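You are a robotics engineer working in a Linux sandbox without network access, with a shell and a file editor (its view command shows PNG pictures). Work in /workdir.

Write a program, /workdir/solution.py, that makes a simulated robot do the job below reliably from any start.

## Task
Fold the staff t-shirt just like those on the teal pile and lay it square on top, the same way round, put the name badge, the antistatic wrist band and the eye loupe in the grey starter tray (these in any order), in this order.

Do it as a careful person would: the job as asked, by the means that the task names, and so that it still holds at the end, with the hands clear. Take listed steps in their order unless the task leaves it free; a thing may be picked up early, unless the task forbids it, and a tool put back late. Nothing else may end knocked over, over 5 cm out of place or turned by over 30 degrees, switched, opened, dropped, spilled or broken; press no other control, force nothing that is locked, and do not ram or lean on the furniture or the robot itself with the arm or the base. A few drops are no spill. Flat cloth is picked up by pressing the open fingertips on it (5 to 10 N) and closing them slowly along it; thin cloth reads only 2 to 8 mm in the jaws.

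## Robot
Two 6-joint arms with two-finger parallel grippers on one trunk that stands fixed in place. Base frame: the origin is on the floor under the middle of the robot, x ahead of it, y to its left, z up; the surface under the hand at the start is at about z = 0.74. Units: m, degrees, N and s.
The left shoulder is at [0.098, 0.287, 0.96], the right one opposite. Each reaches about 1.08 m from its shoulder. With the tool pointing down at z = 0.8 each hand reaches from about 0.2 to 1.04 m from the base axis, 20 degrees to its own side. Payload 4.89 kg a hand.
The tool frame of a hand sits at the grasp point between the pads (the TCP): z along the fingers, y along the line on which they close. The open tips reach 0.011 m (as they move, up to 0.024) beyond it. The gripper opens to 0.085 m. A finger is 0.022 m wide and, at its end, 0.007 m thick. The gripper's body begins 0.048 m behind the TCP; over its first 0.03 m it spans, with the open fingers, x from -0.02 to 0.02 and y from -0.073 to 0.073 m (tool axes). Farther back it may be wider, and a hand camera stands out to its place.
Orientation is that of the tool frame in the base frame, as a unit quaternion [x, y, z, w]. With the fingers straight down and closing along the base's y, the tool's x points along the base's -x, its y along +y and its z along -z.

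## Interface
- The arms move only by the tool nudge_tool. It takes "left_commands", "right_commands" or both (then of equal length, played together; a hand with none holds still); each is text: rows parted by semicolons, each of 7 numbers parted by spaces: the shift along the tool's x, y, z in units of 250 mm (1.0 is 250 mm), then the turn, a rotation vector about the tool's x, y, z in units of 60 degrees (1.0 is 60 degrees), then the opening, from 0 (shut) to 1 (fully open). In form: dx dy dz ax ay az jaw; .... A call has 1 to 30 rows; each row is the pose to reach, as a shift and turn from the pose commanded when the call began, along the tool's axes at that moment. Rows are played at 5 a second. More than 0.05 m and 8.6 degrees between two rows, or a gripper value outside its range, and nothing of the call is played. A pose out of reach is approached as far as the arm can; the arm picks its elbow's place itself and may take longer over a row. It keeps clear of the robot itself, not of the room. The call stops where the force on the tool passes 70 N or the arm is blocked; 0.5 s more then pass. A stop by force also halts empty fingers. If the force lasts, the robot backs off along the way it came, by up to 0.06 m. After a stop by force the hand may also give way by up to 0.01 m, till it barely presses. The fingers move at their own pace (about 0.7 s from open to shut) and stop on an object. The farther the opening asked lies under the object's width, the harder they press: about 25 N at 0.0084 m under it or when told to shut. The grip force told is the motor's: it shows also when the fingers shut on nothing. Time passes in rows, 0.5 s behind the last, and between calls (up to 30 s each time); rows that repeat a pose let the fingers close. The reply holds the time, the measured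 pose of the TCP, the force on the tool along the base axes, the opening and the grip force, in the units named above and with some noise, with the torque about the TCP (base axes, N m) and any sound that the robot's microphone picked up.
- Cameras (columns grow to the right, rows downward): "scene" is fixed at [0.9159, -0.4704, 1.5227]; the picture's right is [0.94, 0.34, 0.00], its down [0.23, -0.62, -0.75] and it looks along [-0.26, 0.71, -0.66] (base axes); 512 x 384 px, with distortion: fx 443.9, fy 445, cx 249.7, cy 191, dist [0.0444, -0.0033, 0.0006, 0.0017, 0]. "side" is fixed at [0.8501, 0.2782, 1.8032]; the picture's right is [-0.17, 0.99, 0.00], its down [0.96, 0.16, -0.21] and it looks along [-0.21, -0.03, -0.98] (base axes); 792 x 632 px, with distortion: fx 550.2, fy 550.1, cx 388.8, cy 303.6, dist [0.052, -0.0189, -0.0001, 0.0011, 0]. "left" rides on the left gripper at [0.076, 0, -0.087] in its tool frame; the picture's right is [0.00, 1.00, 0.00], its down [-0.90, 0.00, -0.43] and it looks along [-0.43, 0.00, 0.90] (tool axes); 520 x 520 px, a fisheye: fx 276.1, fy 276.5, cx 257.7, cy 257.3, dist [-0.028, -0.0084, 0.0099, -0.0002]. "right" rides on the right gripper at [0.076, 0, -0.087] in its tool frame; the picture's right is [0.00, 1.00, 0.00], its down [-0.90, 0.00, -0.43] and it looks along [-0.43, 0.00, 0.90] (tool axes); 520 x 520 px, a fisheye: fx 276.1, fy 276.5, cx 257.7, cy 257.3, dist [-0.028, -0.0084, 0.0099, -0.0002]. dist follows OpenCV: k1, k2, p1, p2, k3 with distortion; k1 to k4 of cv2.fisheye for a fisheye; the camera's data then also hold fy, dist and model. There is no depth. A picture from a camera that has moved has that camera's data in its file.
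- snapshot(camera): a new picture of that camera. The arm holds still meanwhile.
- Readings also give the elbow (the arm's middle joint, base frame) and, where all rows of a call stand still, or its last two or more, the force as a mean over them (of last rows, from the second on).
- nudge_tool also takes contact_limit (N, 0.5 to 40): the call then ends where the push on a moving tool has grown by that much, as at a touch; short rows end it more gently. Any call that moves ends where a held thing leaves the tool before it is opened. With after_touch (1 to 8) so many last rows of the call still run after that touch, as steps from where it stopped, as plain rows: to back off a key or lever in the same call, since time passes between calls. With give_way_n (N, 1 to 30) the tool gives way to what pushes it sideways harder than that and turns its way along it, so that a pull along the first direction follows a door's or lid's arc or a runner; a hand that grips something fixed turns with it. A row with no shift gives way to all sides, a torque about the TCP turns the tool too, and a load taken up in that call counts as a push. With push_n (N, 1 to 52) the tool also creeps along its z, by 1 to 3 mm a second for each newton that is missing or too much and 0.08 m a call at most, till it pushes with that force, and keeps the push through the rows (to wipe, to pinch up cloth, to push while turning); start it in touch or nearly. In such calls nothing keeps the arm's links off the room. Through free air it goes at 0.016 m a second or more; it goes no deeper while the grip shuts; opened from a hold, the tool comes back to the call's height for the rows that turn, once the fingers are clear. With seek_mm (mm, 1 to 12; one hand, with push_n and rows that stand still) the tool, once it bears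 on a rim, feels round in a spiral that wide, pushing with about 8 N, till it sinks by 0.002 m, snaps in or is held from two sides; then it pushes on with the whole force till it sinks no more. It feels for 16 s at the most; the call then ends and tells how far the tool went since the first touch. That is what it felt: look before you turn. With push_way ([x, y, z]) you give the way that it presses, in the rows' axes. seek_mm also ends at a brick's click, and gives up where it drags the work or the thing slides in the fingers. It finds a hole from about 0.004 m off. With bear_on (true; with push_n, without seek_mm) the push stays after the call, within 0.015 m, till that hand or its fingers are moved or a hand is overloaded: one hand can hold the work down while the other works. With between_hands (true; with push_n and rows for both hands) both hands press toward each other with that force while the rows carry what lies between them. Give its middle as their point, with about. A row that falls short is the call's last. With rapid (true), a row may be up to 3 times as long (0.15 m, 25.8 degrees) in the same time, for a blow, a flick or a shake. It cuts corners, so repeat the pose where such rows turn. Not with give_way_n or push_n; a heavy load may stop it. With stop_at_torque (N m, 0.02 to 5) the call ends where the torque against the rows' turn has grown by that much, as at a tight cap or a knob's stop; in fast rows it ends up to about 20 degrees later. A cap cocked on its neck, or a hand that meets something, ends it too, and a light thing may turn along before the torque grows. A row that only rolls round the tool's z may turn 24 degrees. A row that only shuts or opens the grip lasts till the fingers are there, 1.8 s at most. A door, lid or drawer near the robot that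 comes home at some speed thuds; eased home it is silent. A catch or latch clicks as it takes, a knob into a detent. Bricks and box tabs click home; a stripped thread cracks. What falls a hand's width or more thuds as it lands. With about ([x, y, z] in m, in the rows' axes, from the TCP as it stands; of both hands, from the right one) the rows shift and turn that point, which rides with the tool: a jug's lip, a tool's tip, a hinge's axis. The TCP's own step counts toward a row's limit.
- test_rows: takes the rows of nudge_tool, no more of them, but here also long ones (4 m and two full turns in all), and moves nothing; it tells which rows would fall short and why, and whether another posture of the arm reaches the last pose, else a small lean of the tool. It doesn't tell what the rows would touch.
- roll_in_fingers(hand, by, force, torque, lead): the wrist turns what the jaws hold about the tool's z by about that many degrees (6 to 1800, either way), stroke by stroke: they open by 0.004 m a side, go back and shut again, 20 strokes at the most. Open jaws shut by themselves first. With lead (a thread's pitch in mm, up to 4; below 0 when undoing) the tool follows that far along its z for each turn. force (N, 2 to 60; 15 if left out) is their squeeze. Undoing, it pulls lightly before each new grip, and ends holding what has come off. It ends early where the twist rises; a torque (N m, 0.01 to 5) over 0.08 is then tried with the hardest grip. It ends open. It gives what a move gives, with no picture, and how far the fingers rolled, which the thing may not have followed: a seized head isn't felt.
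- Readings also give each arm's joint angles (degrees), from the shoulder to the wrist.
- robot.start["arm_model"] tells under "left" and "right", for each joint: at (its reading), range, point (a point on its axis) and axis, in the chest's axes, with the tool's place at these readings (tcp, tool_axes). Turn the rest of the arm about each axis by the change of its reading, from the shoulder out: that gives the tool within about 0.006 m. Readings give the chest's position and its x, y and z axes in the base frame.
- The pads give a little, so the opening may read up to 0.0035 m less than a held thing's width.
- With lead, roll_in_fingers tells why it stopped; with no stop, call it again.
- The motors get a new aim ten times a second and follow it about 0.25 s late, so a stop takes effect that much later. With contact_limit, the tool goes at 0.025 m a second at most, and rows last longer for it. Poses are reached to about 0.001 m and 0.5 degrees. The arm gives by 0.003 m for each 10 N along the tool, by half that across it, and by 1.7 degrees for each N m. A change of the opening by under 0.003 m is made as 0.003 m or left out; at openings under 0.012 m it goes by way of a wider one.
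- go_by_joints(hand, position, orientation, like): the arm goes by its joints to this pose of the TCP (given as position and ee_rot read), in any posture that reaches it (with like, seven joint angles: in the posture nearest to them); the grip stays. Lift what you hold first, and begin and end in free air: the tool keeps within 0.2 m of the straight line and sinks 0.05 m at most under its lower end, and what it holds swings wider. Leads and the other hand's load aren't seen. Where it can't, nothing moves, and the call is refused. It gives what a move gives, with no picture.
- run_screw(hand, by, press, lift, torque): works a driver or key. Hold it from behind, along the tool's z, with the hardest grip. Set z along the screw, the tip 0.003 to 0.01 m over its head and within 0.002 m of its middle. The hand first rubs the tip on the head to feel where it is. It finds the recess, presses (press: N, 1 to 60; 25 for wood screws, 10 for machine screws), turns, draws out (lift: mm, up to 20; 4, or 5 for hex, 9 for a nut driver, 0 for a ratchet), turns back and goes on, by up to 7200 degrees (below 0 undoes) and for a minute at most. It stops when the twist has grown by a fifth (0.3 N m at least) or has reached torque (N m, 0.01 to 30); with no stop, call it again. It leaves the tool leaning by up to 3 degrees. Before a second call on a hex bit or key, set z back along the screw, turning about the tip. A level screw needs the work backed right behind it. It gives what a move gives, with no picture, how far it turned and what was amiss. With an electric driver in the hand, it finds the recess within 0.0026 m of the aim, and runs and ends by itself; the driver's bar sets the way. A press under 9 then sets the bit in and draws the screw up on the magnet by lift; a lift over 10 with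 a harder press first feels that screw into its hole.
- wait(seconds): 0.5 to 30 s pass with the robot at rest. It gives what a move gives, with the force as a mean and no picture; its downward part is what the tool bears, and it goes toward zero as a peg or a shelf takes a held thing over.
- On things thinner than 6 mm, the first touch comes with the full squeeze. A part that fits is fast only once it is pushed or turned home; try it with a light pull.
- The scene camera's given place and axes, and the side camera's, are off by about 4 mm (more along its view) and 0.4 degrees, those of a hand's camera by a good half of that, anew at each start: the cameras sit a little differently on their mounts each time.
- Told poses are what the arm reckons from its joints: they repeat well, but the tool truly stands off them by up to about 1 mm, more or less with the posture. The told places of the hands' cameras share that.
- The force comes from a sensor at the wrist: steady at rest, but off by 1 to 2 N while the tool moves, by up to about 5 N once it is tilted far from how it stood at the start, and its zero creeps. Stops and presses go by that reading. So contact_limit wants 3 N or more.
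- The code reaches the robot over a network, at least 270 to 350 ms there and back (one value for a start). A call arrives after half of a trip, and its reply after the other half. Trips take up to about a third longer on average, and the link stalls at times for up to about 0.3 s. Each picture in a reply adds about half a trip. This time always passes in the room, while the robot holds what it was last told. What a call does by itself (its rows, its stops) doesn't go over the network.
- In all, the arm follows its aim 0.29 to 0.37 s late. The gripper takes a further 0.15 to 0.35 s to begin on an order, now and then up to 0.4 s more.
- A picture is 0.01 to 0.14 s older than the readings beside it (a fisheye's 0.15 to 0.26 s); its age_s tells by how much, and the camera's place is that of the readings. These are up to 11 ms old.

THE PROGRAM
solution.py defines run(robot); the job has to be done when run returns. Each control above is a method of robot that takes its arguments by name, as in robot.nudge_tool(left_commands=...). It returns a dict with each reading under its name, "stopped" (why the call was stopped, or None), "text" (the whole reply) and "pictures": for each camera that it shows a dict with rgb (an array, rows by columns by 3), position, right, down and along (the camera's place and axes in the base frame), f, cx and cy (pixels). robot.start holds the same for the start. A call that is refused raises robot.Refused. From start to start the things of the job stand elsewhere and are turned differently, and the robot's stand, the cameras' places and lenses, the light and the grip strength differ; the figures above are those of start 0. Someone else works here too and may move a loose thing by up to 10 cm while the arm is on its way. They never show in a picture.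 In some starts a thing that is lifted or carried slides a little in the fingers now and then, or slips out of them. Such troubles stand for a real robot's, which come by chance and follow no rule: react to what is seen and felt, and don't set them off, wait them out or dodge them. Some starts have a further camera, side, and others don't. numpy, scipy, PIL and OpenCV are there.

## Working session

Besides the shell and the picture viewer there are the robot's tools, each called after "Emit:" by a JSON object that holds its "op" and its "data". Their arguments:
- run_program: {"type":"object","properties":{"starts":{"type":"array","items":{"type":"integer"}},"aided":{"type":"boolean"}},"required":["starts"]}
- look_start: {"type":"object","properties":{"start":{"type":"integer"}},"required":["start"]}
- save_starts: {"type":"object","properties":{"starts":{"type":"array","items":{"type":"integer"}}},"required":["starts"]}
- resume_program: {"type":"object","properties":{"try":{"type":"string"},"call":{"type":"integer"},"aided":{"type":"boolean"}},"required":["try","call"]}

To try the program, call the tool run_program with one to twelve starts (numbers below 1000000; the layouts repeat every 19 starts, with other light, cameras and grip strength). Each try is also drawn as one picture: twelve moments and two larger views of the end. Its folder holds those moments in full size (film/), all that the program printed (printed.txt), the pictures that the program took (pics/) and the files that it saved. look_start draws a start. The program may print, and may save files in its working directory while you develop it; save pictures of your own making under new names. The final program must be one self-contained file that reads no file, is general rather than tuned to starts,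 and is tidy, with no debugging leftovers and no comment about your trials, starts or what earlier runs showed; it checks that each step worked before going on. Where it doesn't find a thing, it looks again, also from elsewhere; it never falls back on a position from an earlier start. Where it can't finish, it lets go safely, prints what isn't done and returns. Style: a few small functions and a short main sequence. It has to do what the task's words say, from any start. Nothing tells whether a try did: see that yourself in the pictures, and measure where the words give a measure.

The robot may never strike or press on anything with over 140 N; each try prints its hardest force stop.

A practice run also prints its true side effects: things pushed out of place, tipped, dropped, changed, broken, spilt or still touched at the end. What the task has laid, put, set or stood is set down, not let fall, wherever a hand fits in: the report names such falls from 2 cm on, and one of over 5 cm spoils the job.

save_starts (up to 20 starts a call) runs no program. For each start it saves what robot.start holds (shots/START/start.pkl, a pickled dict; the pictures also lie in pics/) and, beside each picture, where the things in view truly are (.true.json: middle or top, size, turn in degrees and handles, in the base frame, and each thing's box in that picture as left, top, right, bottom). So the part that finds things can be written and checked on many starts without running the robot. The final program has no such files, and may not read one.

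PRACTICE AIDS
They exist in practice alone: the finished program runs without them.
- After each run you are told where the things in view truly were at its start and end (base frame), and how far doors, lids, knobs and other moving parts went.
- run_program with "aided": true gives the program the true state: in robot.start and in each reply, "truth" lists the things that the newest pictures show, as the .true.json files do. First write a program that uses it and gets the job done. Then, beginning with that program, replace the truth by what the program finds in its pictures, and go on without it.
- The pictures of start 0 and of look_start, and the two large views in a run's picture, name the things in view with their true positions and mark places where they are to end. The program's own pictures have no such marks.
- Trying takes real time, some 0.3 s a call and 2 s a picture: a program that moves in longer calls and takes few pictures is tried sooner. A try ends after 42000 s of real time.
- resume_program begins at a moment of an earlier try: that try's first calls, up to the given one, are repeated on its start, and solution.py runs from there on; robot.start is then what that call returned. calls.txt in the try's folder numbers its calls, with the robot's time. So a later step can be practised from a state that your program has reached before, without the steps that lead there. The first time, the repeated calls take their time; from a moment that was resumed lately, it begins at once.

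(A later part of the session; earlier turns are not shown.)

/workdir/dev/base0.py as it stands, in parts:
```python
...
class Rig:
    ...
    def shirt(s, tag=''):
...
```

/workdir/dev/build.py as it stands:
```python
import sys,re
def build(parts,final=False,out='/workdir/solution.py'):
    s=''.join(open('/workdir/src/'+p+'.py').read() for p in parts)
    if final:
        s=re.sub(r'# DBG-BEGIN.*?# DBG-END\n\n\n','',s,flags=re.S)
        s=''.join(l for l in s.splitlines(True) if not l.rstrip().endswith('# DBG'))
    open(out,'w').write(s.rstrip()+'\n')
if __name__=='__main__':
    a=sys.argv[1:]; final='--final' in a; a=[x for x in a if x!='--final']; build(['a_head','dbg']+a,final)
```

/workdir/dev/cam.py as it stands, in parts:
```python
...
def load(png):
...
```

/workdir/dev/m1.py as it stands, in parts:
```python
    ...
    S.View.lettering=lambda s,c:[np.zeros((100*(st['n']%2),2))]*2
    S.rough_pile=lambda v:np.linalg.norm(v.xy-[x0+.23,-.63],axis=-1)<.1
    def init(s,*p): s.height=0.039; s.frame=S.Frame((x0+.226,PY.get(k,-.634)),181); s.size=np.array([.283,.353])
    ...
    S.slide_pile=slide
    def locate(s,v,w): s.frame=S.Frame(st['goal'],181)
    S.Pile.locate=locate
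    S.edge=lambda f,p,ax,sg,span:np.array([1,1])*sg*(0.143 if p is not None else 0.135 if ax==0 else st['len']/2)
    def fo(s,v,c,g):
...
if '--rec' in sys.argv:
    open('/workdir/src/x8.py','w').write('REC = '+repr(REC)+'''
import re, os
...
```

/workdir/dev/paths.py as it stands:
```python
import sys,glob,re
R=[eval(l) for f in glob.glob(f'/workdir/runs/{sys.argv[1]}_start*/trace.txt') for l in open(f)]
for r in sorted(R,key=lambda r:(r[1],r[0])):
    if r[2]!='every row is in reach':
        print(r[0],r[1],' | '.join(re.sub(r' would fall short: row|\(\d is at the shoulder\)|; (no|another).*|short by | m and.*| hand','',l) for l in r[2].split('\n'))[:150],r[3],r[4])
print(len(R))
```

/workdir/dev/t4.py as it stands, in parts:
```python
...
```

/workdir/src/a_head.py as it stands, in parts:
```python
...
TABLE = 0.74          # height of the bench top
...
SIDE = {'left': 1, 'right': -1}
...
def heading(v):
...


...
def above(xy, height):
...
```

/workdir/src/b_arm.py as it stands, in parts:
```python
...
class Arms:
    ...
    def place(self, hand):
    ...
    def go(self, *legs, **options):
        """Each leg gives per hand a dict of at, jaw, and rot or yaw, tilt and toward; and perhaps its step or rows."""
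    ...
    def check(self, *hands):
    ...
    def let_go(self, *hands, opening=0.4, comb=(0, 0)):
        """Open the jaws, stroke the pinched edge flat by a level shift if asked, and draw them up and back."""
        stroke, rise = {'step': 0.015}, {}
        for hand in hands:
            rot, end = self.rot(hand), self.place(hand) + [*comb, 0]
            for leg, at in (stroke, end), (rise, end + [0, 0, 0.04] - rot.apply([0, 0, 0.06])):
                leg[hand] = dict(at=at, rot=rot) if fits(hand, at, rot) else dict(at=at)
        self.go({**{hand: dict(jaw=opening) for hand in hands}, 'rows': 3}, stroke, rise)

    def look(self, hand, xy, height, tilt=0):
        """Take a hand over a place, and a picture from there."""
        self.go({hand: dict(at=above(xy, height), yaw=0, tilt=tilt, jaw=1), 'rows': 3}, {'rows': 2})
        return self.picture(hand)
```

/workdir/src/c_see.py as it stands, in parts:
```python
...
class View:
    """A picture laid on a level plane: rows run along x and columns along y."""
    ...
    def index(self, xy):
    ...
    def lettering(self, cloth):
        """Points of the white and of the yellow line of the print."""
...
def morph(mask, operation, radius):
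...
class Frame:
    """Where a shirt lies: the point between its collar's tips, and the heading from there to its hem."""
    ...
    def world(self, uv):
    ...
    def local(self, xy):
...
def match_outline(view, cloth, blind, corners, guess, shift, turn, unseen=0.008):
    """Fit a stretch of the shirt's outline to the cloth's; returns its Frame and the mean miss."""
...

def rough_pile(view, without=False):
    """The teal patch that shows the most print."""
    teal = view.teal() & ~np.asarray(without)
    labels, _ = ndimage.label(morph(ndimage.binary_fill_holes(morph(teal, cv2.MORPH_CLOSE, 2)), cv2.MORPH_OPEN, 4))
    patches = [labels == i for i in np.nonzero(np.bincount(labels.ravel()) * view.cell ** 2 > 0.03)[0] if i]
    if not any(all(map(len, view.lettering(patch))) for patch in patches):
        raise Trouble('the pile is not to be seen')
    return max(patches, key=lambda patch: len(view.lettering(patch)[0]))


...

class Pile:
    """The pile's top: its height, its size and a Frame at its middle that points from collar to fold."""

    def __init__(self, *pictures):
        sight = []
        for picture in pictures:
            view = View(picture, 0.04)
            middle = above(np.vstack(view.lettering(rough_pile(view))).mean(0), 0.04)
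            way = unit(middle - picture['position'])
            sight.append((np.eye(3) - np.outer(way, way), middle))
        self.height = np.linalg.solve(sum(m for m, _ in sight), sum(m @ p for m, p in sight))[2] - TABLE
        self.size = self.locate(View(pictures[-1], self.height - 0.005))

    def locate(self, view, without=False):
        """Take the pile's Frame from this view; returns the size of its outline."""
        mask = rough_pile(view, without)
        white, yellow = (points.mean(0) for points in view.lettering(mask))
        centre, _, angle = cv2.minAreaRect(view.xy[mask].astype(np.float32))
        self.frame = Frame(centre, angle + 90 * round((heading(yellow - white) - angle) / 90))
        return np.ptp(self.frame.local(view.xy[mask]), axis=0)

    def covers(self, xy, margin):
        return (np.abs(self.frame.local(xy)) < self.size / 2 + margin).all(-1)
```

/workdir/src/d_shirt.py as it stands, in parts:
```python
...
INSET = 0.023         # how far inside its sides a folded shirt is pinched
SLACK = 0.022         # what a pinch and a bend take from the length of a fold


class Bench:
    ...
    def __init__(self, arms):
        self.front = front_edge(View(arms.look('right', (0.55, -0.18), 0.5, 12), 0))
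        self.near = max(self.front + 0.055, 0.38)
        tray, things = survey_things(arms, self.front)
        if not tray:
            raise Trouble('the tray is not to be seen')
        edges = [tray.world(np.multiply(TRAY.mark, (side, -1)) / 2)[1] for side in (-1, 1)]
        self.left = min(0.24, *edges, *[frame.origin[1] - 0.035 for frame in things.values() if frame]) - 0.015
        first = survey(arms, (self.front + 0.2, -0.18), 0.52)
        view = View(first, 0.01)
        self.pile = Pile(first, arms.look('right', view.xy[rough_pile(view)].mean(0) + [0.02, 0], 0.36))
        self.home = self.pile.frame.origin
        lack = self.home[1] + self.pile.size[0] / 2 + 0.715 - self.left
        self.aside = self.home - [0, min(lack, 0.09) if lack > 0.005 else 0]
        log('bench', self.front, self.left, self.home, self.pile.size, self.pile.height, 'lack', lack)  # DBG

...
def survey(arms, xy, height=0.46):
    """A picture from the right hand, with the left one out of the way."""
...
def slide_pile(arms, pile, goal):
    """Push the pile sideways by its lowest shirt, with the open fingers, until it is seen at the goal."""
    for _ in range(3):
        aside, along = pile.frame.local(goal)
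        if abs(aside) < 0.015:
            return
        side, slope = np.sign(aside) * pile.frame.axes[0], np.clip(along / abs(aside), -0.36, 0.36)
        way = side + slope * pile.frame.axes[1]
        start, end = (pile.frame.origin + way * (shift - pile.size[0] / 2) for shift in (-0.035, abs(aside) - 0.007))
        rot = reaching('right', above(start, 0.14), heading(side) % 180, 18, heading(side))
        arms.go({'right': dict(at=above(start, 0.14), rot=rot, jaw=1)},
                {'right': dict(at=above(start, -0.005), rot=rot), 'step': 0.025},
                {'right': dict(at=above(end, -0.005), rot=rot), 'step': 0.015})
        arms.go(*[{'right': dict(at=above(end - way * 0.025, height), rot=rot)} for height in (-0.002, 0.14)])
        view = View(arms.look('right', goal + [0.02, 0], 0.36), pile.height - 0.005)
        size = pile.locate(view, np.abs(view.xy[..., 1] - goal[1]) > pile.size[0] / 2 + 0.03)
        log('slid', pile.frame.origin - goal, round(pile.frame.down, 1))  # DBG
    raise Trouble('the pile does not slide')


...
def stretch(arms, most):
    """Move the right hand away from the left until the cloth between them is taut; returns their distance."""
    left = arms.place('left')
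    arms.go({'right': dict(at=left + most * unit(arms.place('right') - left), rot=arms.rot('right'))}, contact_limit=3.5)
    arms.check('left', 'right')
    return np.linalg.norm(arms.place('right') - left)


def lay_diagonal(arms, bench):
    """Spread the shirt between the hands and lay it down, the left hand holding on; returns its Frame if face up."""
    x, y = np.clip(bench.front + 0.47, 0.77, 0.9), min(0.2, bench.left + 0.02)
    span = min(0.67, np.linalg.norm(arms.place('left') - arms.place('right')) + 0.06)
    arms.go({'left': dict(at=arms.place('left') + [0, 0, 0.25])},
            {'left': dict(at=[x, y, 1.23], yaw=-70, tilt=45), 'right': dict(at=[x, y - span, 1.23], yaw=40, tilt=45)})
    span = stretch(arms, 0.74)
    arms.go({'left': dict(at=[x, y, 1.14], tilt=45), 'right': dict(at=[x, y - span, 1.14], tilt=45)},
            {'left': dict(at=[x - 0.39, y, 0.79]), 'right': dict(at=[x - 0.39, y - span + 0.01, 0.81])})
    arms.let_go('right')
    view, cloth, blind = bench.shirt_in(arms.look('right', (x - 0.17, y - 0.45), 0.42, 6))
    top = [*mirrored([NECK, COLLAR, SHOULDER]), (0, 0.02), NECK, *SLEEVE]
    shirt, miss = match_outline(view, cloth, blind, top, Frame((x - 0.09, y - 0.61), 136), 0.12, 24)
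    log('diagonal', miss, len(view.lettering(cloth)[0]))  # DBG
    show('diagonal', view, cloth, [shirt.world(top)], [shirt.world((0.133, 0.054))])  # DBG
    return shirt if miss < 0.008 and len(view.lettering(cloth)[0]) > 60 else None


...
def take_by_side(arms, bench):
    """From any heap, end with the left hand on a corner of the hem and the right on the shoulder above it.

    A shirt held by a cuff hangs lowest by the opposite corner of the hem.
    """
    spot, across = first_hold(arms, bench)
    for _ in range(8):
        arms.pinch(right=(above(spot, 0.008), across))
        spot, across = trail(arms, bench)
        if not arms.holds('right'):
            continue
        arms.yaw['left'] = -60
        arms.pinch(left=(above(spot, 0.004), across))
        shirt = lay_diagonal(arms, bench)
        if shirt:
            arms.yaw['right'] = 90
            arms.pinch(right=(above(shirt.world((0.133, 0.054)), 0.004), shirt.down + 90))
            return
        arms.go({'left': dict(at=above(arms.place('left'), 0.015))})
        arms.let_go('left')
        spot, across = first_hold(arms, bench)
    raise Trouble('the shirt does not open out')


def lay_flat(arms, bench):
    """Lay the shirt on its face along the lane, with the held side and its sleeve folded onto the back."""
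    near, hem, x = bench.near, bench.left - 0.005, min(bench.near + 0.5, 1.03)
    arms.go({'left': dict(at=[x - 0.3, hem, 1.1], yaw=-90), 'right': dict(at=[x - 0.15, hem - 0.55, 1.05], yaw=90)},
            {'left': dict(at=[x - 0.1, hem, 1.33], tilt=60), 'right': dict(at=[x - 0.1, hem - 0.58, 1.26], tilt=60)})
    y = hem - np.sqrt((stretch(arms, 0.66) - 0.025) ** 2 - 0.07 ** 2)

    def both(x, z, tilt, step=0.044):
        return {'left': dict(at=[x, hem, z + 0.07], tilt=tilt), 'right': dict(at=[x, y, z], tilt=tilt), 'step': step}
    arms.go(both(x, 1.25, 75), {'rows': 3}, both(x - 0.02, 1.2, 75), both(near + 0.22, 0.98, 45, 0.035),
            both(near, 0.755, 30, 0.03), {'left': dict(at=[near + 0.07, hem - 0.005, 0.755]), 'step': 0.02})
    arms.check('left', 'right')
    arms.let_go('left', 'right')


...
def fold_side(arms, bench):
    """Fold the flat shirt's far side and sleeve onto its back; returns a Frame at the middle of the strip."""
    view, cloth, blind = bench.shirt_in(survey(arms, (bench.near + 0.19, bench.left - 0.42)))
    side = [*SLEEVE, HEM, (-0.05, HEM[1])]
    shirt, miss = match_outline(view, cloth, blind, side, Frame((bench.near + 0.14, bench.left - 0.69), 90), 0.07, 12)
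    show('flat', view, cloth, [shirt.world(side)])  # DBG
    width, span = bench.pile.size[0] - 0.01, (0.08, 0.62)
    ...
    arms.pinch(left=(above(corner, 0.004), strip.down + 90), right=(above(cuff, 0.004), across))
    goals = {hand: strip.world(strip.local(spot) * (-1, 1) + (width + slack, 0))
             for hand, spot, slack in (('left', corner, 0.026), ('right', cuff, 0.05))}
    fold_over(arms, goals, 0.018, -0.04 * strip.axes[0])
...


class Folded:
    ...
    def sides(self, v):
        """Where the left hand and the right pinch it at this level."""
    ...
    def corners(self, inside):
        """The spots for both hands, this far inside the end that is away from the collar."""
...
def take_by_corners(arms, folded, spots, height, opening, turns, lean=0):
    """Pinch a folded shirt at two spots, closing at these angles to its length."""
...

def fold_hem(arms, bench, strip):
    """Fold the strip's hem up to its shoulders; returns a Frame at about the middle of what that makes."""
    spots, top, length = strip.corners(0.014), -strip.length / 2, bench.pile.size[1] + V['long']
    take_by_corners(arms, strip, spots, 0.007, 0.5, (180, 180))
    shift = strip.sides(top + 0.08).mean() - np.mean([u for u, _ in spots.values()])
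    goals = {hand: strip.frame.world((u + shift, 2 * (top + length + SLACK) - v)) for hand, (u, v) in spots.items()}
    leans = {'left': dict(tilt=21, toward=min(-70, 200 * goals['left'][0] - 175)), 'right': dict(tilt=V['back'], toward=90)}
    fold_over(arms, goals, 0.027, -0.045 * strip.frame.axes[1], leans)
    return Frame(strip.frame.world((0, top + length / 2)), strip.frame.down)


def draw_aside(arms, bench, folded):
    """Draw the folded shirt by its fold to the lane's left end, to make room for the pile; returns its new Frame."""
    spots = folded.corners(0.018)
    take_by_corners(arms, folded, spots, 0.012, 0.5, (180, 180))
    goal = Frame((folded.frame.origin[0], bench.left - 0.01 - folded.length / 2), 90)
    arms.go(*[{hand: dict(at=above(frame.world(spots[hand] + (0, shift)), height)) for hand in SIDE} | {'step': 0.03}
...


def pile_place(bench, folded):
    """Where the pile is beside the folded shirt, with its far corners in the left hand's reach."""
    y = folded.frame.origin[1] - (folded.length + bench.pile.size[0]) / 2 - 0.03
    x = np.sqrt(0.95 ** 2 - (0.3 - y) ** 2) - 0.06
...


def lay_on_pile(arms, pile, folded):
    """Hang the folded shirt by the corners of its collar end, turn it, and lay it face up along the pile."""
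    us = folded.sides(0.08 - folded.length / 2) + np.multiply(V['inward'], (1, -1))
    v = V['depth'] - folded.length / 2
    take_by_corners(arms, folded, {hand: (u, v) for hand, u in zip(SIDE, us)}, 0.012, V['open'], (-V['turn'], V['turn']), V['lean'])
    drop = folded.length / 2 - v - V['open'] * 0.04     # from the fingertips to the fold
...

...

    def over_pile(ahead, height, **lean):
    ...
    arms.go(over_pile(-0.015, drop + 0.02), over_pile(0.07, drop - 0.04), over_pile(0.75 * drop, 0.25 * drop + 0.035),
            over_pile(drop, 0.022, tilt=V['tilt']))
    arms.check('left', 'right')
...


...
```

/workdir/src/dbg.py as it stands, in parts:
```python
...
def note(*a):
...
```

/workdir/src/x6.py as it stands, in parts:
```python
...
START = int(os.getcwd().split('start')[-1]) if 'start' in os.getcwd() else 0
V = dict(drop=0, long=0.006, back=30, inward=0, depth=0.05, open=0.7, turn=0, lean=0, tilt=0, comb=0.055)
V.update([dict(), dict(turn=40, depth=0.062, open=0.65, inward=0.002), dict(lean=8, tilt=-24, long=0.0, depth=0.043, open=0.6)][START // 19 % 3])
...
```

```bash
cd /workdir && ls runs/020_start354/pics | head -50; cat dev/cam.py | head -30; cat dev/pics.py; python3 - <<'E'
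import json,glob
for f in glob.glob('/workdir/shots/0/pics/*scene*.true.json'):
    for t in json.load(open(f))['things']:
        if 'shirt' in t['name'] or 'pile' in t['name']: print(t)
E
```

```text
000_left.json
000_left.png
000_right.json
000_right.png
000_scene.json
000_scene.png
000_side.json
000_side.png
002_right.json
002_right.png
005_left.json
005_left.png
008_right.json
008_right.png
010_right.json
010_right.png
013_right.json
013_right.png
020_left.json
020_left.png
032_right.json
032_right.png
046_right.json
046_right.png
056_right.json
056_right.png
066_right.json
066_right.png
074_right.json
074_right.png
080_right.json
080_right.png
085_right.json
085_right.png
090_right.json
090_right.png
import numpy as np, cv2, json, pickle
def load(png):
    d=json.load(open(png[:-4]+'.json')); d={k:(np.array(v) if isinstance(v,list) else v) for k,v in d.items()}
    d['rgb']=cv2.imread(png)[...,::-1].copy(); return d
def project(pic,P):
    d=np.asarray(P,float)-pic['position']
    x,y,z=d@pic['right'],d@pic['down'],d@pic['along']; k=pic['dist']
    if pic['model']=='fisheye':
        r=np.hypot(x,y)+1e-12; t=np.arctan2(r,z); t2=t*t
        s=t*(1+t2*(k[0]+t2*(k[1]+t2*(k[2]+t2*k[3]))))/r; u,v=x*s,y*s
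    else:
        z=np.maximum(z,1e-3); a,b=x/z,y/z; r2=np.minimum(a*a+b*b,2); s=1+r2*(k[0]+r2*(k[1]+r2*k[4]))
        u=a*s+2*k[2]*a*b+k[3]*(r2+2*a*a); v=b*s+k[2]*(r2+2*b*b)+2*k[3]*a*b
    return np.stack([pic['cx']+pic['f']*u,pic['cy']+pic['fy']*v],-1)
def rays(pic,uv):
    uv=np.asarray(uv,float); sh=uv.shape[:-1]
    K=np.array([[pic['f'],0,pic['cx']],[0,pic['fy'],pic['cy']],[0,0,1]])
    if pic['model']=='fisheye':
        a=(uv[...,0]-pic['cx'])/pic['f']; b=(uv[...,1]-pic['cy'])/pic['fy']; td=np.hypot(a,b)+1e-12; t=td.copy(); k=pic['dist']
        for _ in range(8): t2=t*t; t=td/(1+t2*(k[0]+t2*(k[1]+t2*(k[2]+t2*k[3]))))
        d=np.stack([np.sin(t)*a/td,np.sin(t)*b/td,np.cos(t)],-1)
    else:
        n=cv2.undistortPoints(uv.reshape(-1,1,2),K,np.array(pic['dist'],float)).reshape(sh+(2,)); d=np.concatenate([n,np.ones(sh+(1,))],-1)
    d=d@np.array([pic['right'],pic['down'],pic['along']]); return d/np.linalg.norm(d,axis=-1,keepdims=True)
def hit(pic,uv,z):
    d=rays(pic,uv); return pic['position']+d*((z-pic['position'][2])/d[...,2])[...,None]
def ortho(pic,z=0.74,x0=0.2,x1=1.3,y0=-0.9,y1=0.7,res=0.002,grid=True):
    # as the robot sees it: up = +x, left = +y
    X,Y=np.meshgrid(np.arange(x1,x0,-res),np.arange(y1,y0,-res),indexing='ij')
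    uv=project(pic,np.stack([X,Y,np.full_like(X,z)],-1)).astype(np.float32)
import cv2,glob,numpy as np,sys
# pics.py pattern first cols [crop l t r b] [scale]
fs=sorted(glob.glob('/workdir/runs/'+sys.argv[1]))[int(sys.argv[2]):]; cols=int(sys.argv[3])
l,t,r,b=map(int,sys.argv[4:8]) if len(sys.argv)>7 else (0,0,520,520); sc=float(sys.argv[8]) if len(sys.argv)>8 else 1
ims=[]
for f in fs:
    im=cv2.imread(f); c=np.zeros((640,800,3),np.uint8); c[:im.shape[0],:im.shape[1]]=im
    c=cv2.resize(c[t:b,l:r],None,fx=sc,fy=sc,interpolation=cv2.INTER_CUBIC if sc>1 else cv2.INTER_AREA); cv2.putText(c,f.split('/')[-3].replace('start','')+' '+f.split('/')[-1][:-4],(5,16),0,0.5,(0,0,255),1); ims.append(c)
while len(ims)%cols: ims.append(ims[0]*0)
cv2.imwrite('/tmp/m.jpg',np.vstack([np.hstack(ims[i:i+cols]) for i in range(0,len(ims),cols)]),[1,88]); print(len(fs))
{'name': 'teal staff t-shirt', 'centre': [0.64, -0.113, 0.784], 'corners': [[0.743, -0.194, 0.75], [0.709, -0.042, 0.801], [0.555, -0.035, 0.743], [0.564, -0.255, 0.747]], 'top_z': 0.884, 'own_corners': [[0.545, -0.114, 0.744], [0.652, -0.095, 0.742], [0.55, -0.235, 0.752], [0.575, -0.048, 0.741]], 'lies_open': 0.12, 'neck': [0.748, -0.153, 0.744], 'box': [108, 288, 235, 388]}
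```

```bash
cd /workdir && cat > dev/t8.py <<'E'
import sys,os,glob; sys.path.insert(0,'/workdir'); import solution as S, numpy as np, cam, cv2
S.QUIET=True
ims=[]
for s,fs in ((354,('013','080')),(365,(None,)),(380,(None,))):
    d=f'/workdir/runs/020_start{s}/pics/'
    R=sorted(glob.glob(d+'*_right.png'))
    pile=S.Pile(cam.load(R[3]),cam.load(R[4])); print(s,pile.height,pile.size,pile.frame.origin,pile.frame.down)
    for f in (R[4],R[-1]):
        v=S.View(cam.load(f),0.034,cell=0.001,low=(pile.frame.origin[0]-0.28,-0.9 if f==R[4] else -0.65),high=(pile.frame.origin[0]+0.24,-0.4 if f==R[4] else -0.15))
        im=np.clip(v.rgb*1.3,0,255).astype(np.uint8)[::-1,::-1,::-1][:520,:500]; ims.append(im)
cv2.imwrite('/tmp/m.jpg',np.vstack([np.hstack(ims[0::2]),np.hstack(ims[1::2])]))
E
cd dev && python3 t8.py; grep -i "pile" /workdir/runs/020_start354/*.txt | head; ls /workdir/runs/020_start354
```

```text
354 0.027368869635400972 [0.288 0.36 ] [ 0.75  -0.634] 180.0
365 0.0322843995151324 [0.288 0.356] [ 0.55200005 -0.634     ] 180.0
/workdir/runs/020_start354/printed.txt:TROUBLE the pile does not slide
calls.txt
film
film.png
pics
printed.txt
solution.py
trace.txt
v01_heap.png
v02_trail.png
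v03_diagonal.png
v04_flat.png
v05_strip.png
v06_double.png
v07_aside.pngTraceback (most recent call last):
  File "/workdir/dev/t8.py", line 7, in <module>
    pile=S.Pile(cam.load(R[3]),cam.load(R[4])); print(s,pile.height,pile.size,pile.frame.origin,pile.frame.down)
  File "/workdir/solution.py", line 451, in __init__
    self.size = self.locate(View(pictures[-1], self.height - 0.005))
                ~~~~~~~~~~~^^^^^^^^^^^^^^^^^^^^^^^^^^^^^^^^^^^^^^^^^
  File "/workdir/solution.py", line 455, in locate
    mask = rough_pile(view, without)
  File "/workdir/solution.py", line 425, in rough_pile
    raise Trouble('the pile is not to be seen')
solution.Trouble: the pile is not to be seen
```

View /tmp/m.jpg

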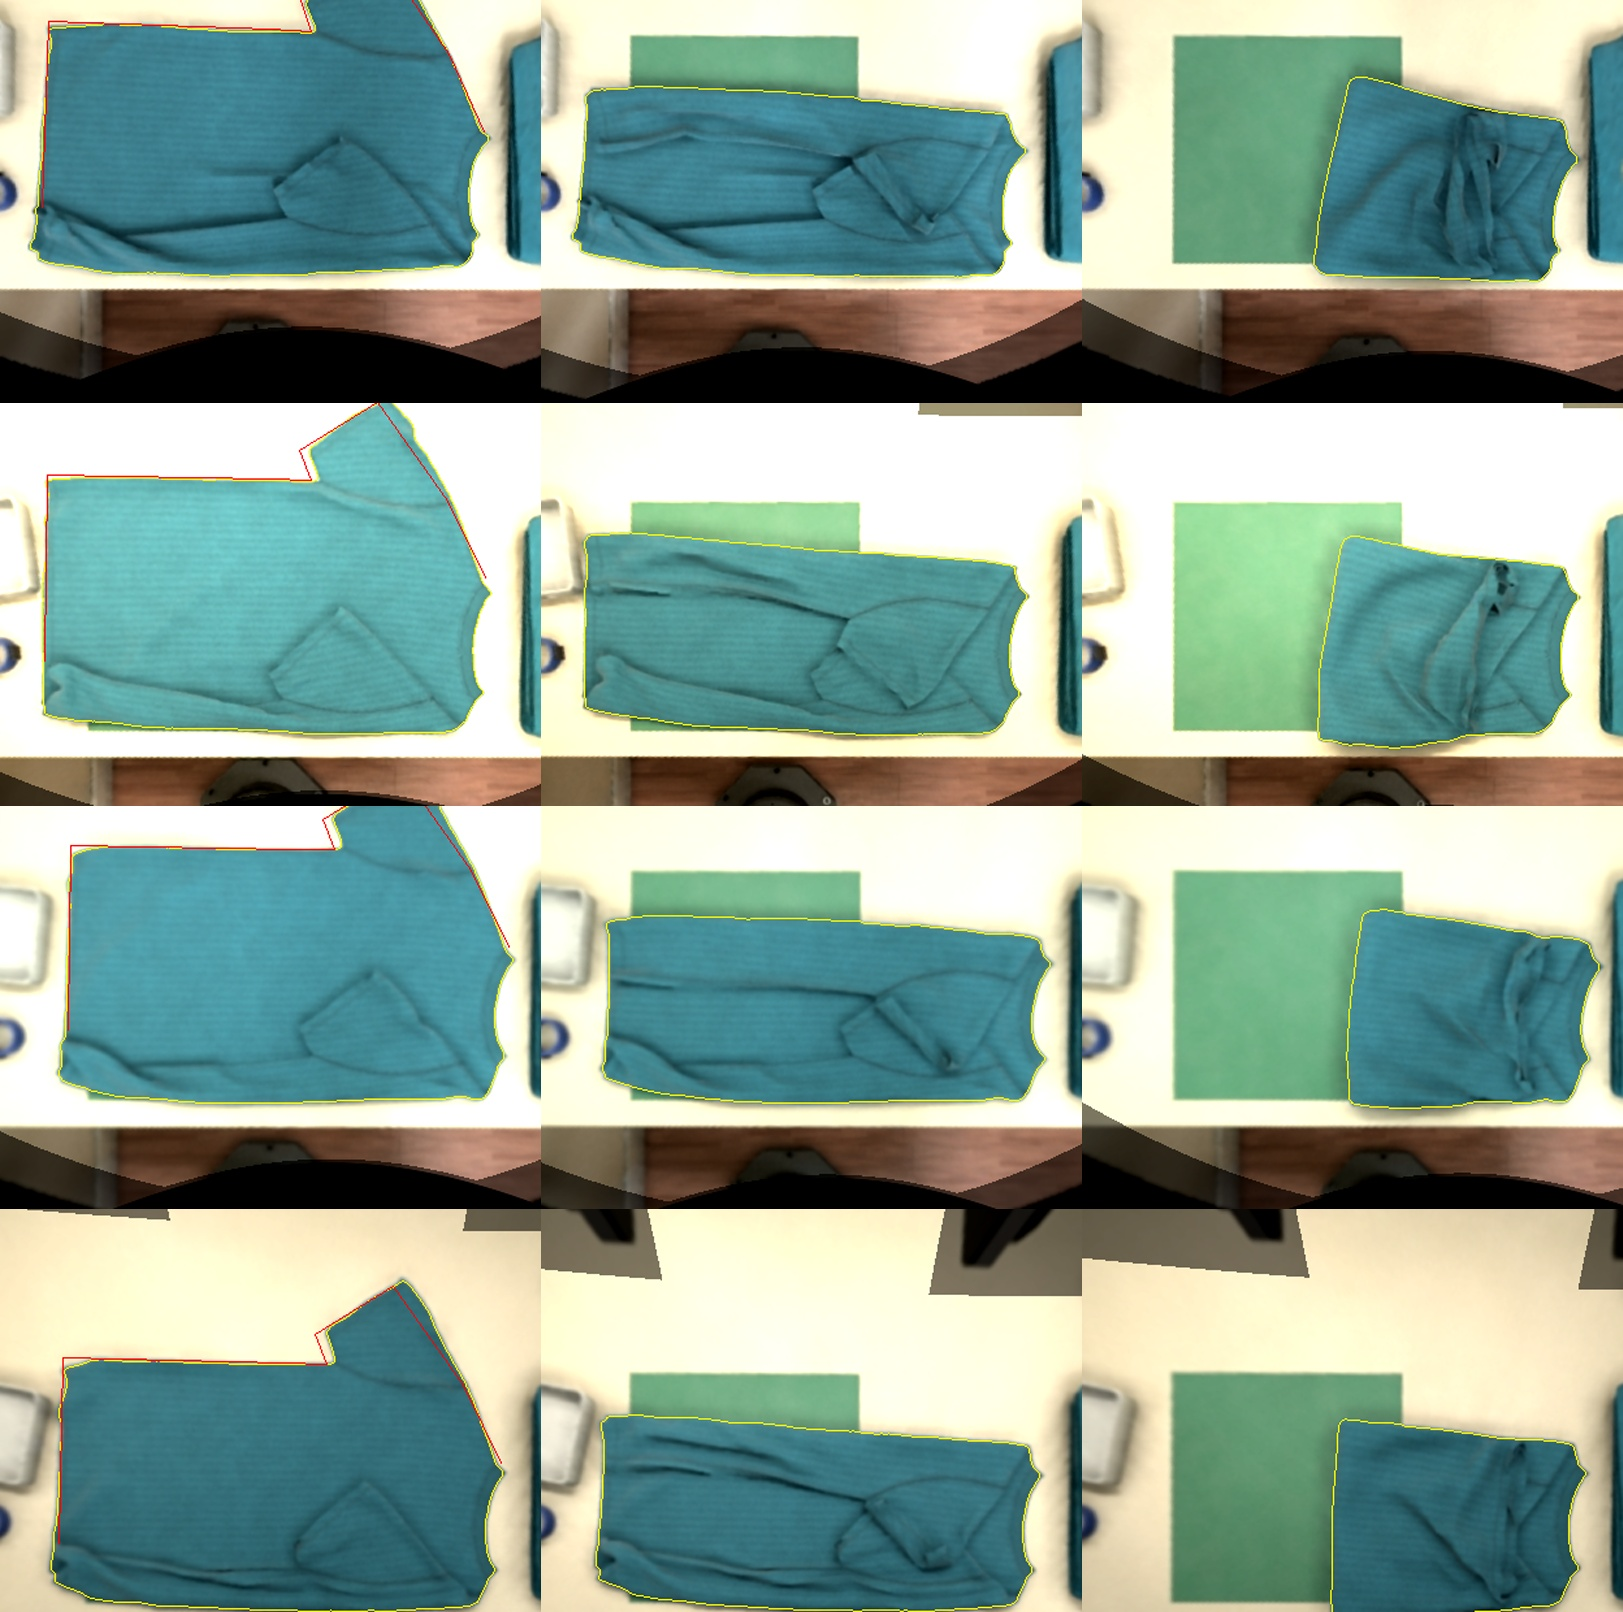

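```bash
cd /workdir/dev && sed -i 's/(380,(None,))/(374,(None,))/; s/R\[-1\]/R[-1 if s!=374 else -4]/' t8.py && python3 t8.py
```

```text
354 0.027368869635400972 [0.288 0.36 ] [ 0.75  -0.634] 180.0
365 0.0322843995151324 [0.288 0.356] [ 0.55200005 -0.634     ] 180.0
374 0.03351075363054856 [0.28679731 0.35770056] [ 0.45024505 -0.61505187] 177.1658935546875
```

View /tmp/m.jpg

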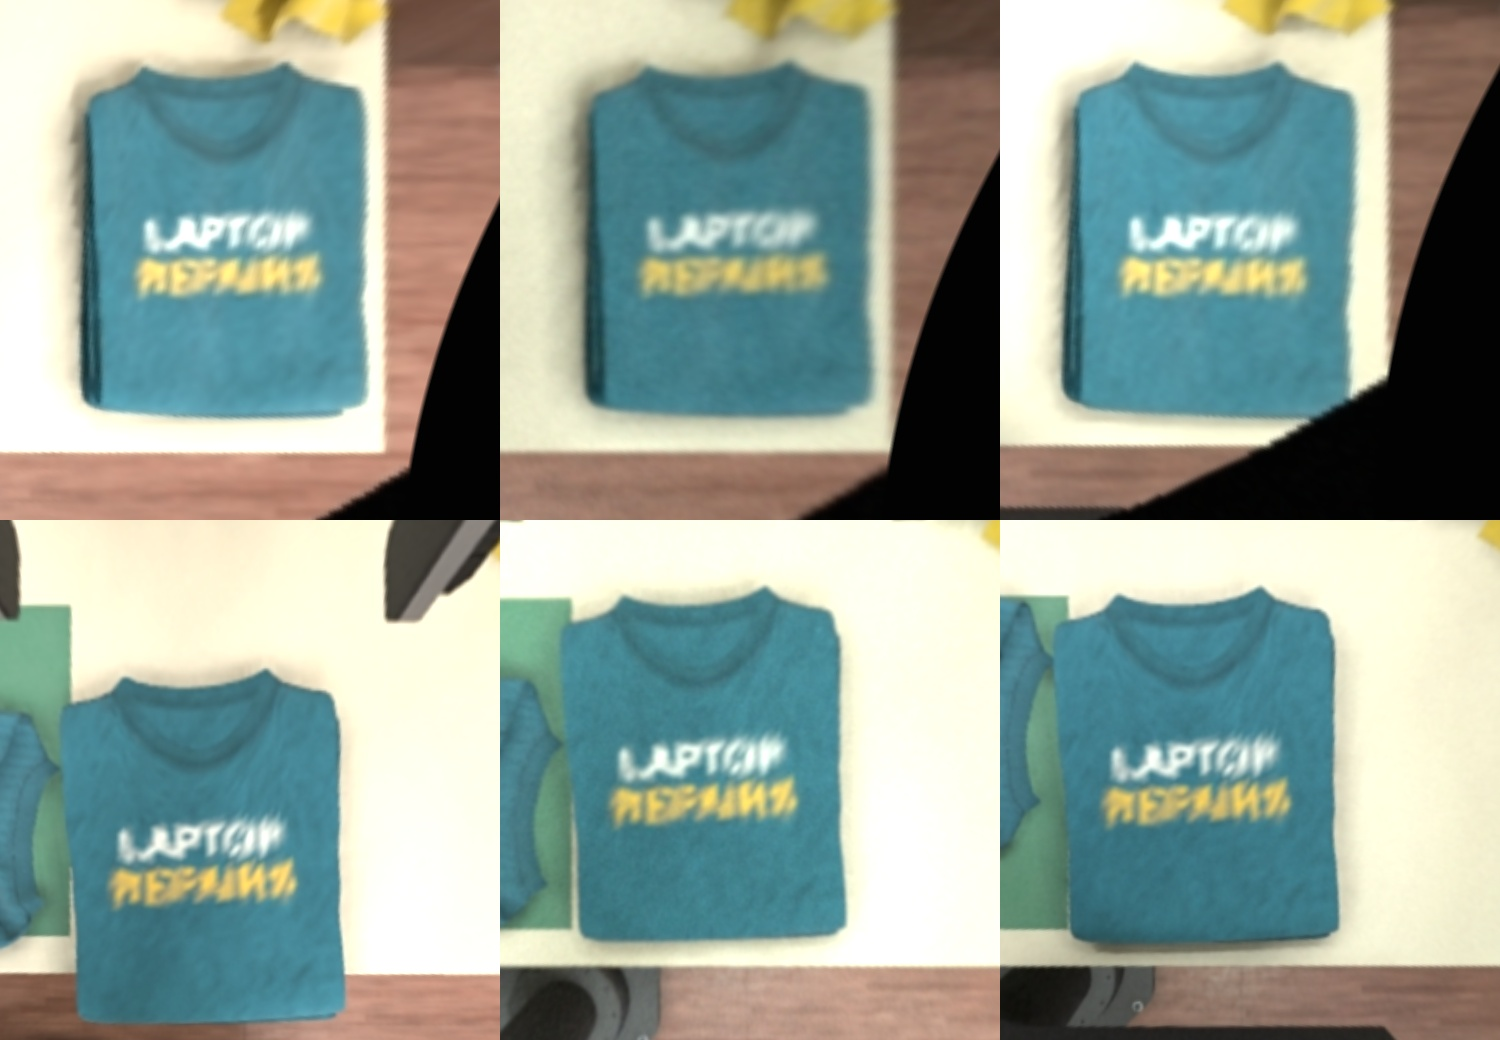

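```bash
cd /workdir && python3 - <<'E'
import json,glob
for k in (0,12):
  for f in sorted(glob.glob(f'/workdir/shots/{k}/pics/*.true.json'))[:3]:
    d=json.load(open(f)); print(f,[k for k in d if k!='things'],{k:d[k] for k in d if k!='things'})
    for t in d['things']:
        if any(w in t['name'] for w in ('pile','folded','stack','shirt')) and 'neck' not in t: print('   ',t)
E
```

```text
/workdir/shots/0/pics/000_left.true.json ['time_s'] {'time_s': 0.0}
/workdir/shots/0/pics/000_right.true.json ['time_s'] {'time_s': 0.0}
/workdir/shots/0/pics/000_scene.true.json ['time_s'] {'time_s': 0.0}
/workdir/shots/12/pics/000_left.true.json ['time_s'] {'time_s': 0.0}
/workdir/shots/12/pics/000_right.true.json ['time_s'] {'time_s': 0.0}
/workdir/shots/12/pics/000_scene.true.json ['time_s'] {'time_s': 0.0}
```

View /workdir/runs/020_start391/film.png

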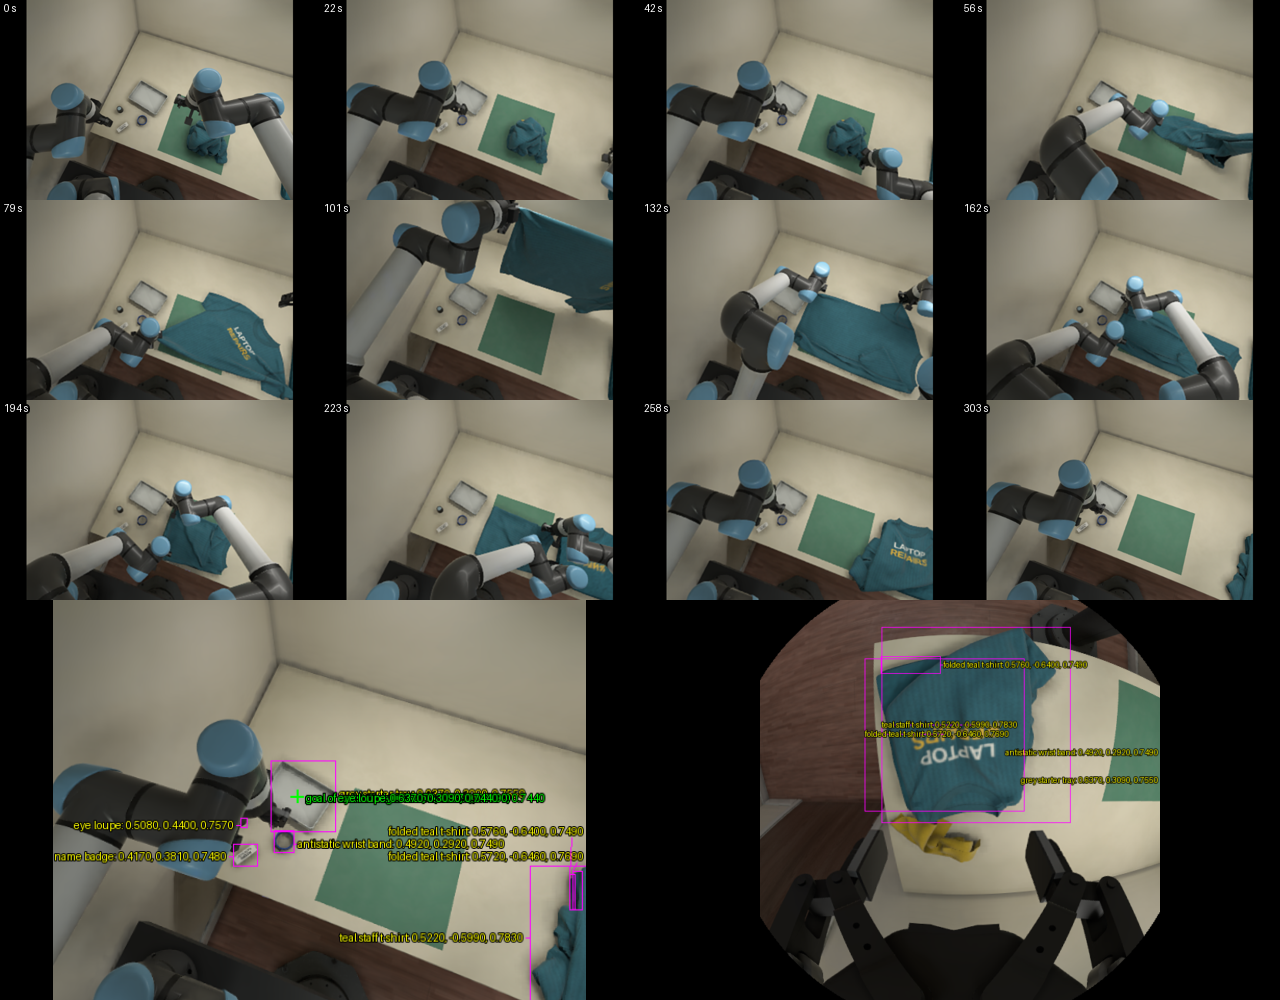

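```bash
cd /workdir && python3 - <<'E'
import re
def sub(path, old, new):
    s=open(path).read(); assert s.count(old)==1,(path,old,s.count(old)); open(path,'w').write(s.replace(old,new))
c='src/c_see.py'; d='src/d_shirt.py'; b='src/b_arm.py'
s=open(c).read(); i=s.index('class Pile:')
open(c,'w').write(s[:i]+'''class Pile:
    """The pile's top: its height, its size and a Frame at its middle that points from collar to fold."""

    def __init__(self, picture, height):
        view = View(picture, height - 0.005)
        mask = printed_patch(view)
        white, yellow = (points.mean(0) for points in view.lettering(mask))
        centre, _, angle = cv2.minAreaRect(view.xy[mask].astype(np.float32))
        self.frame = Frame(centre, angle + 90 * round((heading(yellow - white) - angle) / 90))
        self.height, self.size = height, np.ptp(self.frame.local(view.xy[mask]), axis=0)
        self.follow(picture, centre)

    def follow(self, picture, guess):
        """Find the pile again near a place, by its sides and its fold."""
        view = View(picture, self.height - 0.005)
        outline = np.array([(1, -0.7), (1, 1), (-1, 1), (-1, -0.7)]) * self.size / 2
        self.frame, miss = match_outline(view, printed_patch(view), ~view.seen, outline, Frame(guess, self.frame.down), 0.12, 15)
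        note('pile', miss)  # DBG

    def covers(self, xy, margin):
        return (np.abs(self.frame.local(xy)) < self.size / 2 + margin).all(-1)
''')
sub(c,'''def rough_pile(view, without=False):
    """The teal patch that shows the most print."""
    teal = view.teal() & ~np.asarray(without)
    labels, _ = ndimage.label(morph(ndimage.binary_fill_holes(morph(teal, cv2.MORPH_CLOSE, 2)), cv2.MORPH_OPEN, 4))
''','''def printed_patch(view):
    """The teal patch that shows the most print."""
    labels, _ = ndimage.label(morph(ndimage.binary_fill_holes(morph(view.teal(), cv2.MORPH_CLOSE, 2)), cv2.MORPH_OPEN, 2))
''')
sub(d,'''        first = survey(arms, (self.front + 0.2, -0.18), 0.52)
        view = View(first, 0.01)
        self.pile = Pile(first, arms.look('right', view.xy[rough_pile(view)].mean(0) + [0.02, 0], 0.36))
''','''        view = View(survey(arms, (self.front + 0.2, -0.18), 0.52), 0.04)
        middle = view.xy[printed_patch(view)].mean(0)
        height = arms.feel('right', middle)
        self.pile = Pile(arms.look('right', middle + [0.02, 0], 0.36), height)
''')
sub(d,'''        view = View(arms.look('right', goal + [0.02, 0], 0.36), pile.height - 0.005)
        size = pile.locate(view, np.abs(view.xy[..., 1] - goal[1]) > pile.size[0] / 2 + 0.03)
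''','''        pile.follow(arms.look('right', goal + [0.02, 0], 0.36), goal)
''')
sub(d,"SLACK = 0.022         # what a pinch and a bend take from the length of a fold\n","")
sub(d,"shirt.world((0.133, 0.054))])  # DBG","shirt.world((0.14, 0.058))])  # DBG")
sub(d,"above(shirt.world((0.133, 0.054)), 0.004)","above(shirt.world((0.14, 0.058)), 0.004)")
sub(d,"at=[near + 0.07, hem - 0.005, 0.755]","at=[near + V['back_a'], hem - 0.008, 0.755]")
sub(d,'''    arms.check('left', 'right')
    arms.let_go('left', 'right')


def fold_over''','''    arms.check('left', 'right')
    arms.let_go('left', 'right', comb=[(0.035, 0), (0, 0)])


def fold_over''')
sub(d,"(('left', corner, 0.026), ('right', cuff, 0.05))","(('left', corner, 0.0), ('right', cuff, 0.05))")
sub(d,'''    goals = {hand: strip.world(strip.local(spot) * (-1, 1) + (width + slack, 0))
             for hand, spot, slack in (('left', corner, 0.0), ('right', cuff, 0.05))}''','''    goals = {hand: strip.world(strip.local(spot) * (-1, 1) + (width + slack, 0))
             for hand, spot, slack in (('left', corner, V['hem_b']), ('right', cuff, 0.055))}''')
s=open(d).read(); i=s.index('def fold_hem'); j=s.index('def draw_aside')
open(d,'w').write(s[:i]+'''def fold_hem(arms, bench, strip):
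    """Fold the strip's hem up to its shoulders; returns a Frame at about the middle of what that makes."""
    spots, top = strip.corners(0.014), -strip.length / 2
    take_by_corners(arms, strip, spots, 0.007, 0.5, (180, 180))
    us = strip.sides(top + 0.08)
    us = us.mean() + np.array([-0.5, 0.5]) * min(us[1] - us[0], spots['right'][0] - spots['left'][0] + 0.012)
    if V['drag']:
        arms.go({hand: dict(at=above(strip.frame.world((u, spots[hand][1])), 0.22)) for hand, u in zip(SIDE, us)} | {'step': 0.03})
    top += V['drag']
    goals = {hand: strip.frame.world((u, top + V['goal'])) for hand, u in zip(SIDE, us)}
    leans = {'left': dict(tilt=21, toward=min(-70, 200 * goals['left'][0] - 175)), 'right': dict(tilt=V['back'], toward=90)}
    fold_over(arms, goals, 0.027, -V['hem_comb'] * strip.frame.axes[1], leans)
    return Frame(strip.frame.world((0, top + 0.18)), strip.frame.down)


'''+s[j:])
sub(d,"    us = folded.sides(0.08 - folded.length / 2) + np.multiply(V['inward'], (1, -1))\n","    us = folded.sides(0.08 - folded.length / 2)\n")
sub(d,"0.012, V['open'], (-V['turn'], V['turn']), V['lean'])","0.014, V['open'], (0, 0), 8)")
sub(d,"over_pile(drop, 0.022, tilt=V['tilt']))","over_pile(drop, 0.024, tilt=-24))")
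sub(d,"y = folded.frame.origin[1] - (folded.length + bench.pile.size[0]) / 2 - 0.03","y = folded.frame.origin[1] - (folded.length + bench.pile.size[0]) / 2 - 0.04")
sub(b,'''        """Open the jaws, stroke the pinched edge flat by a level shift if asked, and draw them up and back."""
        stroke, rise = {'step': 0.015}, {}
        for hand in hands:
            rot, end = self.rot(hand), self.place(hand) + [*comb, 0]
''','''        """Open the jaws, stroke the pinched edge flat by a level shift if asked, and draw them up and back."""
        stroke, rise = {'step': 0.015}, {}
        for hand, shift in zip(hands, np.broadcast_to(comb, (len(hands), 2))):
            rot, end = self.rot(hand), self.place(hand) + [*shift, 0]
''')
sub(b,'''    def look(self, hand''','''    def feel(self, hand, xy):
        """The height of what stands at a place."""
        self.go({hand: dict(at=above(xy, 0.11), yaw=0, jaw=0), 'rows': 4})
        self.go({hand: dict(at=above(xy, 0.005)), 'step': 0.004}, contact_limit=4)
        return self.place(hand)[2] - TABLE

    def look(self, hand''')
x='src/x6.py'; s=open(x).read(); i=s.index('V = dict'); j=s.index('def run')
open(x,'w').write(s[:i]+'''V = dict(drop=0, back=45, depth=0.047, open=0.7, comb=0.06, back_a=0.1, hem_b=0.012, drag=0, goal=0.052, hem_comb=0.03)
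V.update([dict(), dict(drag=0.085), dict(drag=0.085, hem_comb=0, goal=0.045)][START // 19 % 3])


'''+s[j:])
m='dev/m1.py'
sub(m,"S.rough_pile=","S.printed_patch=")
sub(m,"    def locate(s,v,w): s.frame=S.Frame(st['goal'],181)\n    S.Pile.locate=locate","    def locate(s,v,w): s.frame=S.Frame(st['goal'],181)\n    S.Pile.follow=locate")
E
grep -n "rough_pile\|\.locate" src/*.py; python3 dev/build.py b_arm c_see d_shirt e_things x6 && cd dev && python3 m1.py 0 2 12 15 8 4 6 && VAR="dict(drag=0.085)" python3 m1.py 0 2 12 15 8 4 6
```

```text
src/x1.py:19:    pile = morph(rough_pile(view), cv2.MORPH_DILATE, 5)
src/x2.py:76:    hidden = morph(rough_pile(view), cv2.MORPH_DILATE, 5)
src/x3.py:64:    hidden = morph(rough_pile(view), cv2.MORPH_DILATE, 5)
src/x3.py:173:    pile.locate(view, view.xy[..., 1] > home[1] + shift + 0.16)
== start 0 0.425
time 226 calls 75
== start 2 0.225
time 223 calls 75
== start 12 0.525
  !! call 52 {'arms': 0.016} {'left': [0.6, 0.2, 0.88], 'right': [0.81, 0.19, 0.88]}
  !! call 62 {'arms': -0.006} {'left': [0.49, -0.08, 1.16], 'right': [0.62, -0.26, 1.16]}
time 219 calls 73
== start 15 0.225
time 223 calls 75
== start 8 0.475
  !! call 64 {'arms': 0.017} {'left': [0.44, -0.17, 1.16], 'right': [0.57, -0.36, 1.16]}
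time 227 calls 75
== start 4 0.325
time 211 calls 71
== start 6 0.475
  !! call 64 {'arms': 0.012} {'left': [0.44, -0.14, 1.16], 'right': [0.57, -0.33, 1.16]}
time 226 calls 75
== start 0 0.425
time 225 calls 76
== start 2 0.225
time 223 calls 76
== start 12 0.525
  !! call 45 {'arms': 0.014} {'left': [0.6, 0.22, 0.98], 'right': [0.82, 0.21, 0.98]}
  !! call 46 {'arms': 0.013} {'left': [0.6, -0.32, 0.79], 'right': [0.83, -0.34, 0.78]}
  !! call 53 {'arms': 0.016} {'left': [0.6, 0.2, 0.88], 'right': [0.81, 0.19, 0.88]}
  !! call 63 {'arms': -0.006} {'left': [0.49, -0.08, 1.16], 'right': [0.62, -0.26, 1.16]}
time 220 calls 74
== start 15 0.225
time 223 calls 76
== start 8 0.475
  !! call 65 {'arms': 0.017} {'left': [0.44, -0.17, 1.16], 'right': [0.57, -0.36, 1.16]}
time 227 calls 76
== start 4 0.325
time 211 calls 72
== start 6 0.475
  !! call 65 {'arms': 0.012} {'left': [0.44, -0.14, 1.16], 'right': [0.57, -0.33, 1.16]}
time 226 calls 76
```

```bash
cd /workdir && sed -i 's/hem_b=0.012/hem_b=0.0/' src/x6.py && sed -i 's/else 0.135 if ax==0/else 0.132 if ax==0/' dev/m1.py && python3 dev/build.py b_arm c_see d_shirt e_things x6 && cd dev && python3 m1.py 0 2 12 15 8 4 5 --rec >/dev/null && head -1 ../src/x8.py > /tmp/r1 && VAR="dict(drag=0.085)" python3 m1.py 0 2 12 15 8 4 5 --rec | tail -1 && python3 - <<'E'
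exec(open('/tmp/r1').read()); A=REC
s=open('/workdir/src/x8.py').read(); exec(s.split('\n')[0])
B=[(k+100,w,o) for k,w,o in REC if 'fold_hem' in w or 'fold_over' in w]
open('/workdir/src/x8.py','w').write('REC = '+repr([r for r in A if any(n in r[1] for n in('fold','lay','corner','draw','pinch'))]+B)+'\n'+s.split('\n',1)[1])
E
cd .. && python3 dev/build.py x8
```

```text
334
```

Emit:
{"op": "run_program", "data": {"starts": [0], "aided": true}}

```text
start 0: the program ran to its end; ended at 97 s after 260 calls; force stops 0; side effects: none; picture: runs/021_start0/film.png
truly, at the start (base frame, m): teal staff t-shirt middle [0.64, -0.113, 0.784], its own corners (two of the hem, then the upper outer ends) [[0.545, -0.114, 0.744], [0.652, -0.095, 0.742], [0.55, -0.235, 0.752], [0.575, -0.048, 0.741]], the middle of its top edge [0.748, -0.153, 0.744], 12% lying open; name badge middle [0.488, 0.315, 0.748], turned 110.0 degrees; grey starter tray inside top [0.738, 0.256, 0.744], turned -106.0 degrees; antistatic wrist band middle [0.578, 0.315, 0.749], turned -102.0 degrees; eye loupe middle [0.587, 0.391, 0.757], turned -166.0 degrees
truly, at the end (base frame, m): teal staff t-shirt middle [0.64, -0.113, 0.784], its own corners (two of the hem, then the upper outer ends) [[0.545, -0.114, 0.744], [0.652, -0.095, 0.742], [0.55, -0.235, 0.752], [0.575, -0.048, 0.741]], the middle of its top edge [0.748, -0.153, 0.744], 12% lying open; name badge middle [0.488, 0.315, 0.748], turned 110.0 degrees; grey starter tray inside top [0.738, 0.256, 0.744], turned -106.0 degrees; antistatic wrist band middle [0.578, 0.315, 0.749], turned -102.0 degrees; eye loupe middle [0.587, 0.391, 0.757], turned -166.0 degrees
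```

```bash
cd /workdir && python3 dev/paths.py 021
```

```text
260
```

```bash
cd /workdir && python3 dev/build.py b_arm c_see d_shirt e_things x6
```

```text
(no output)
```

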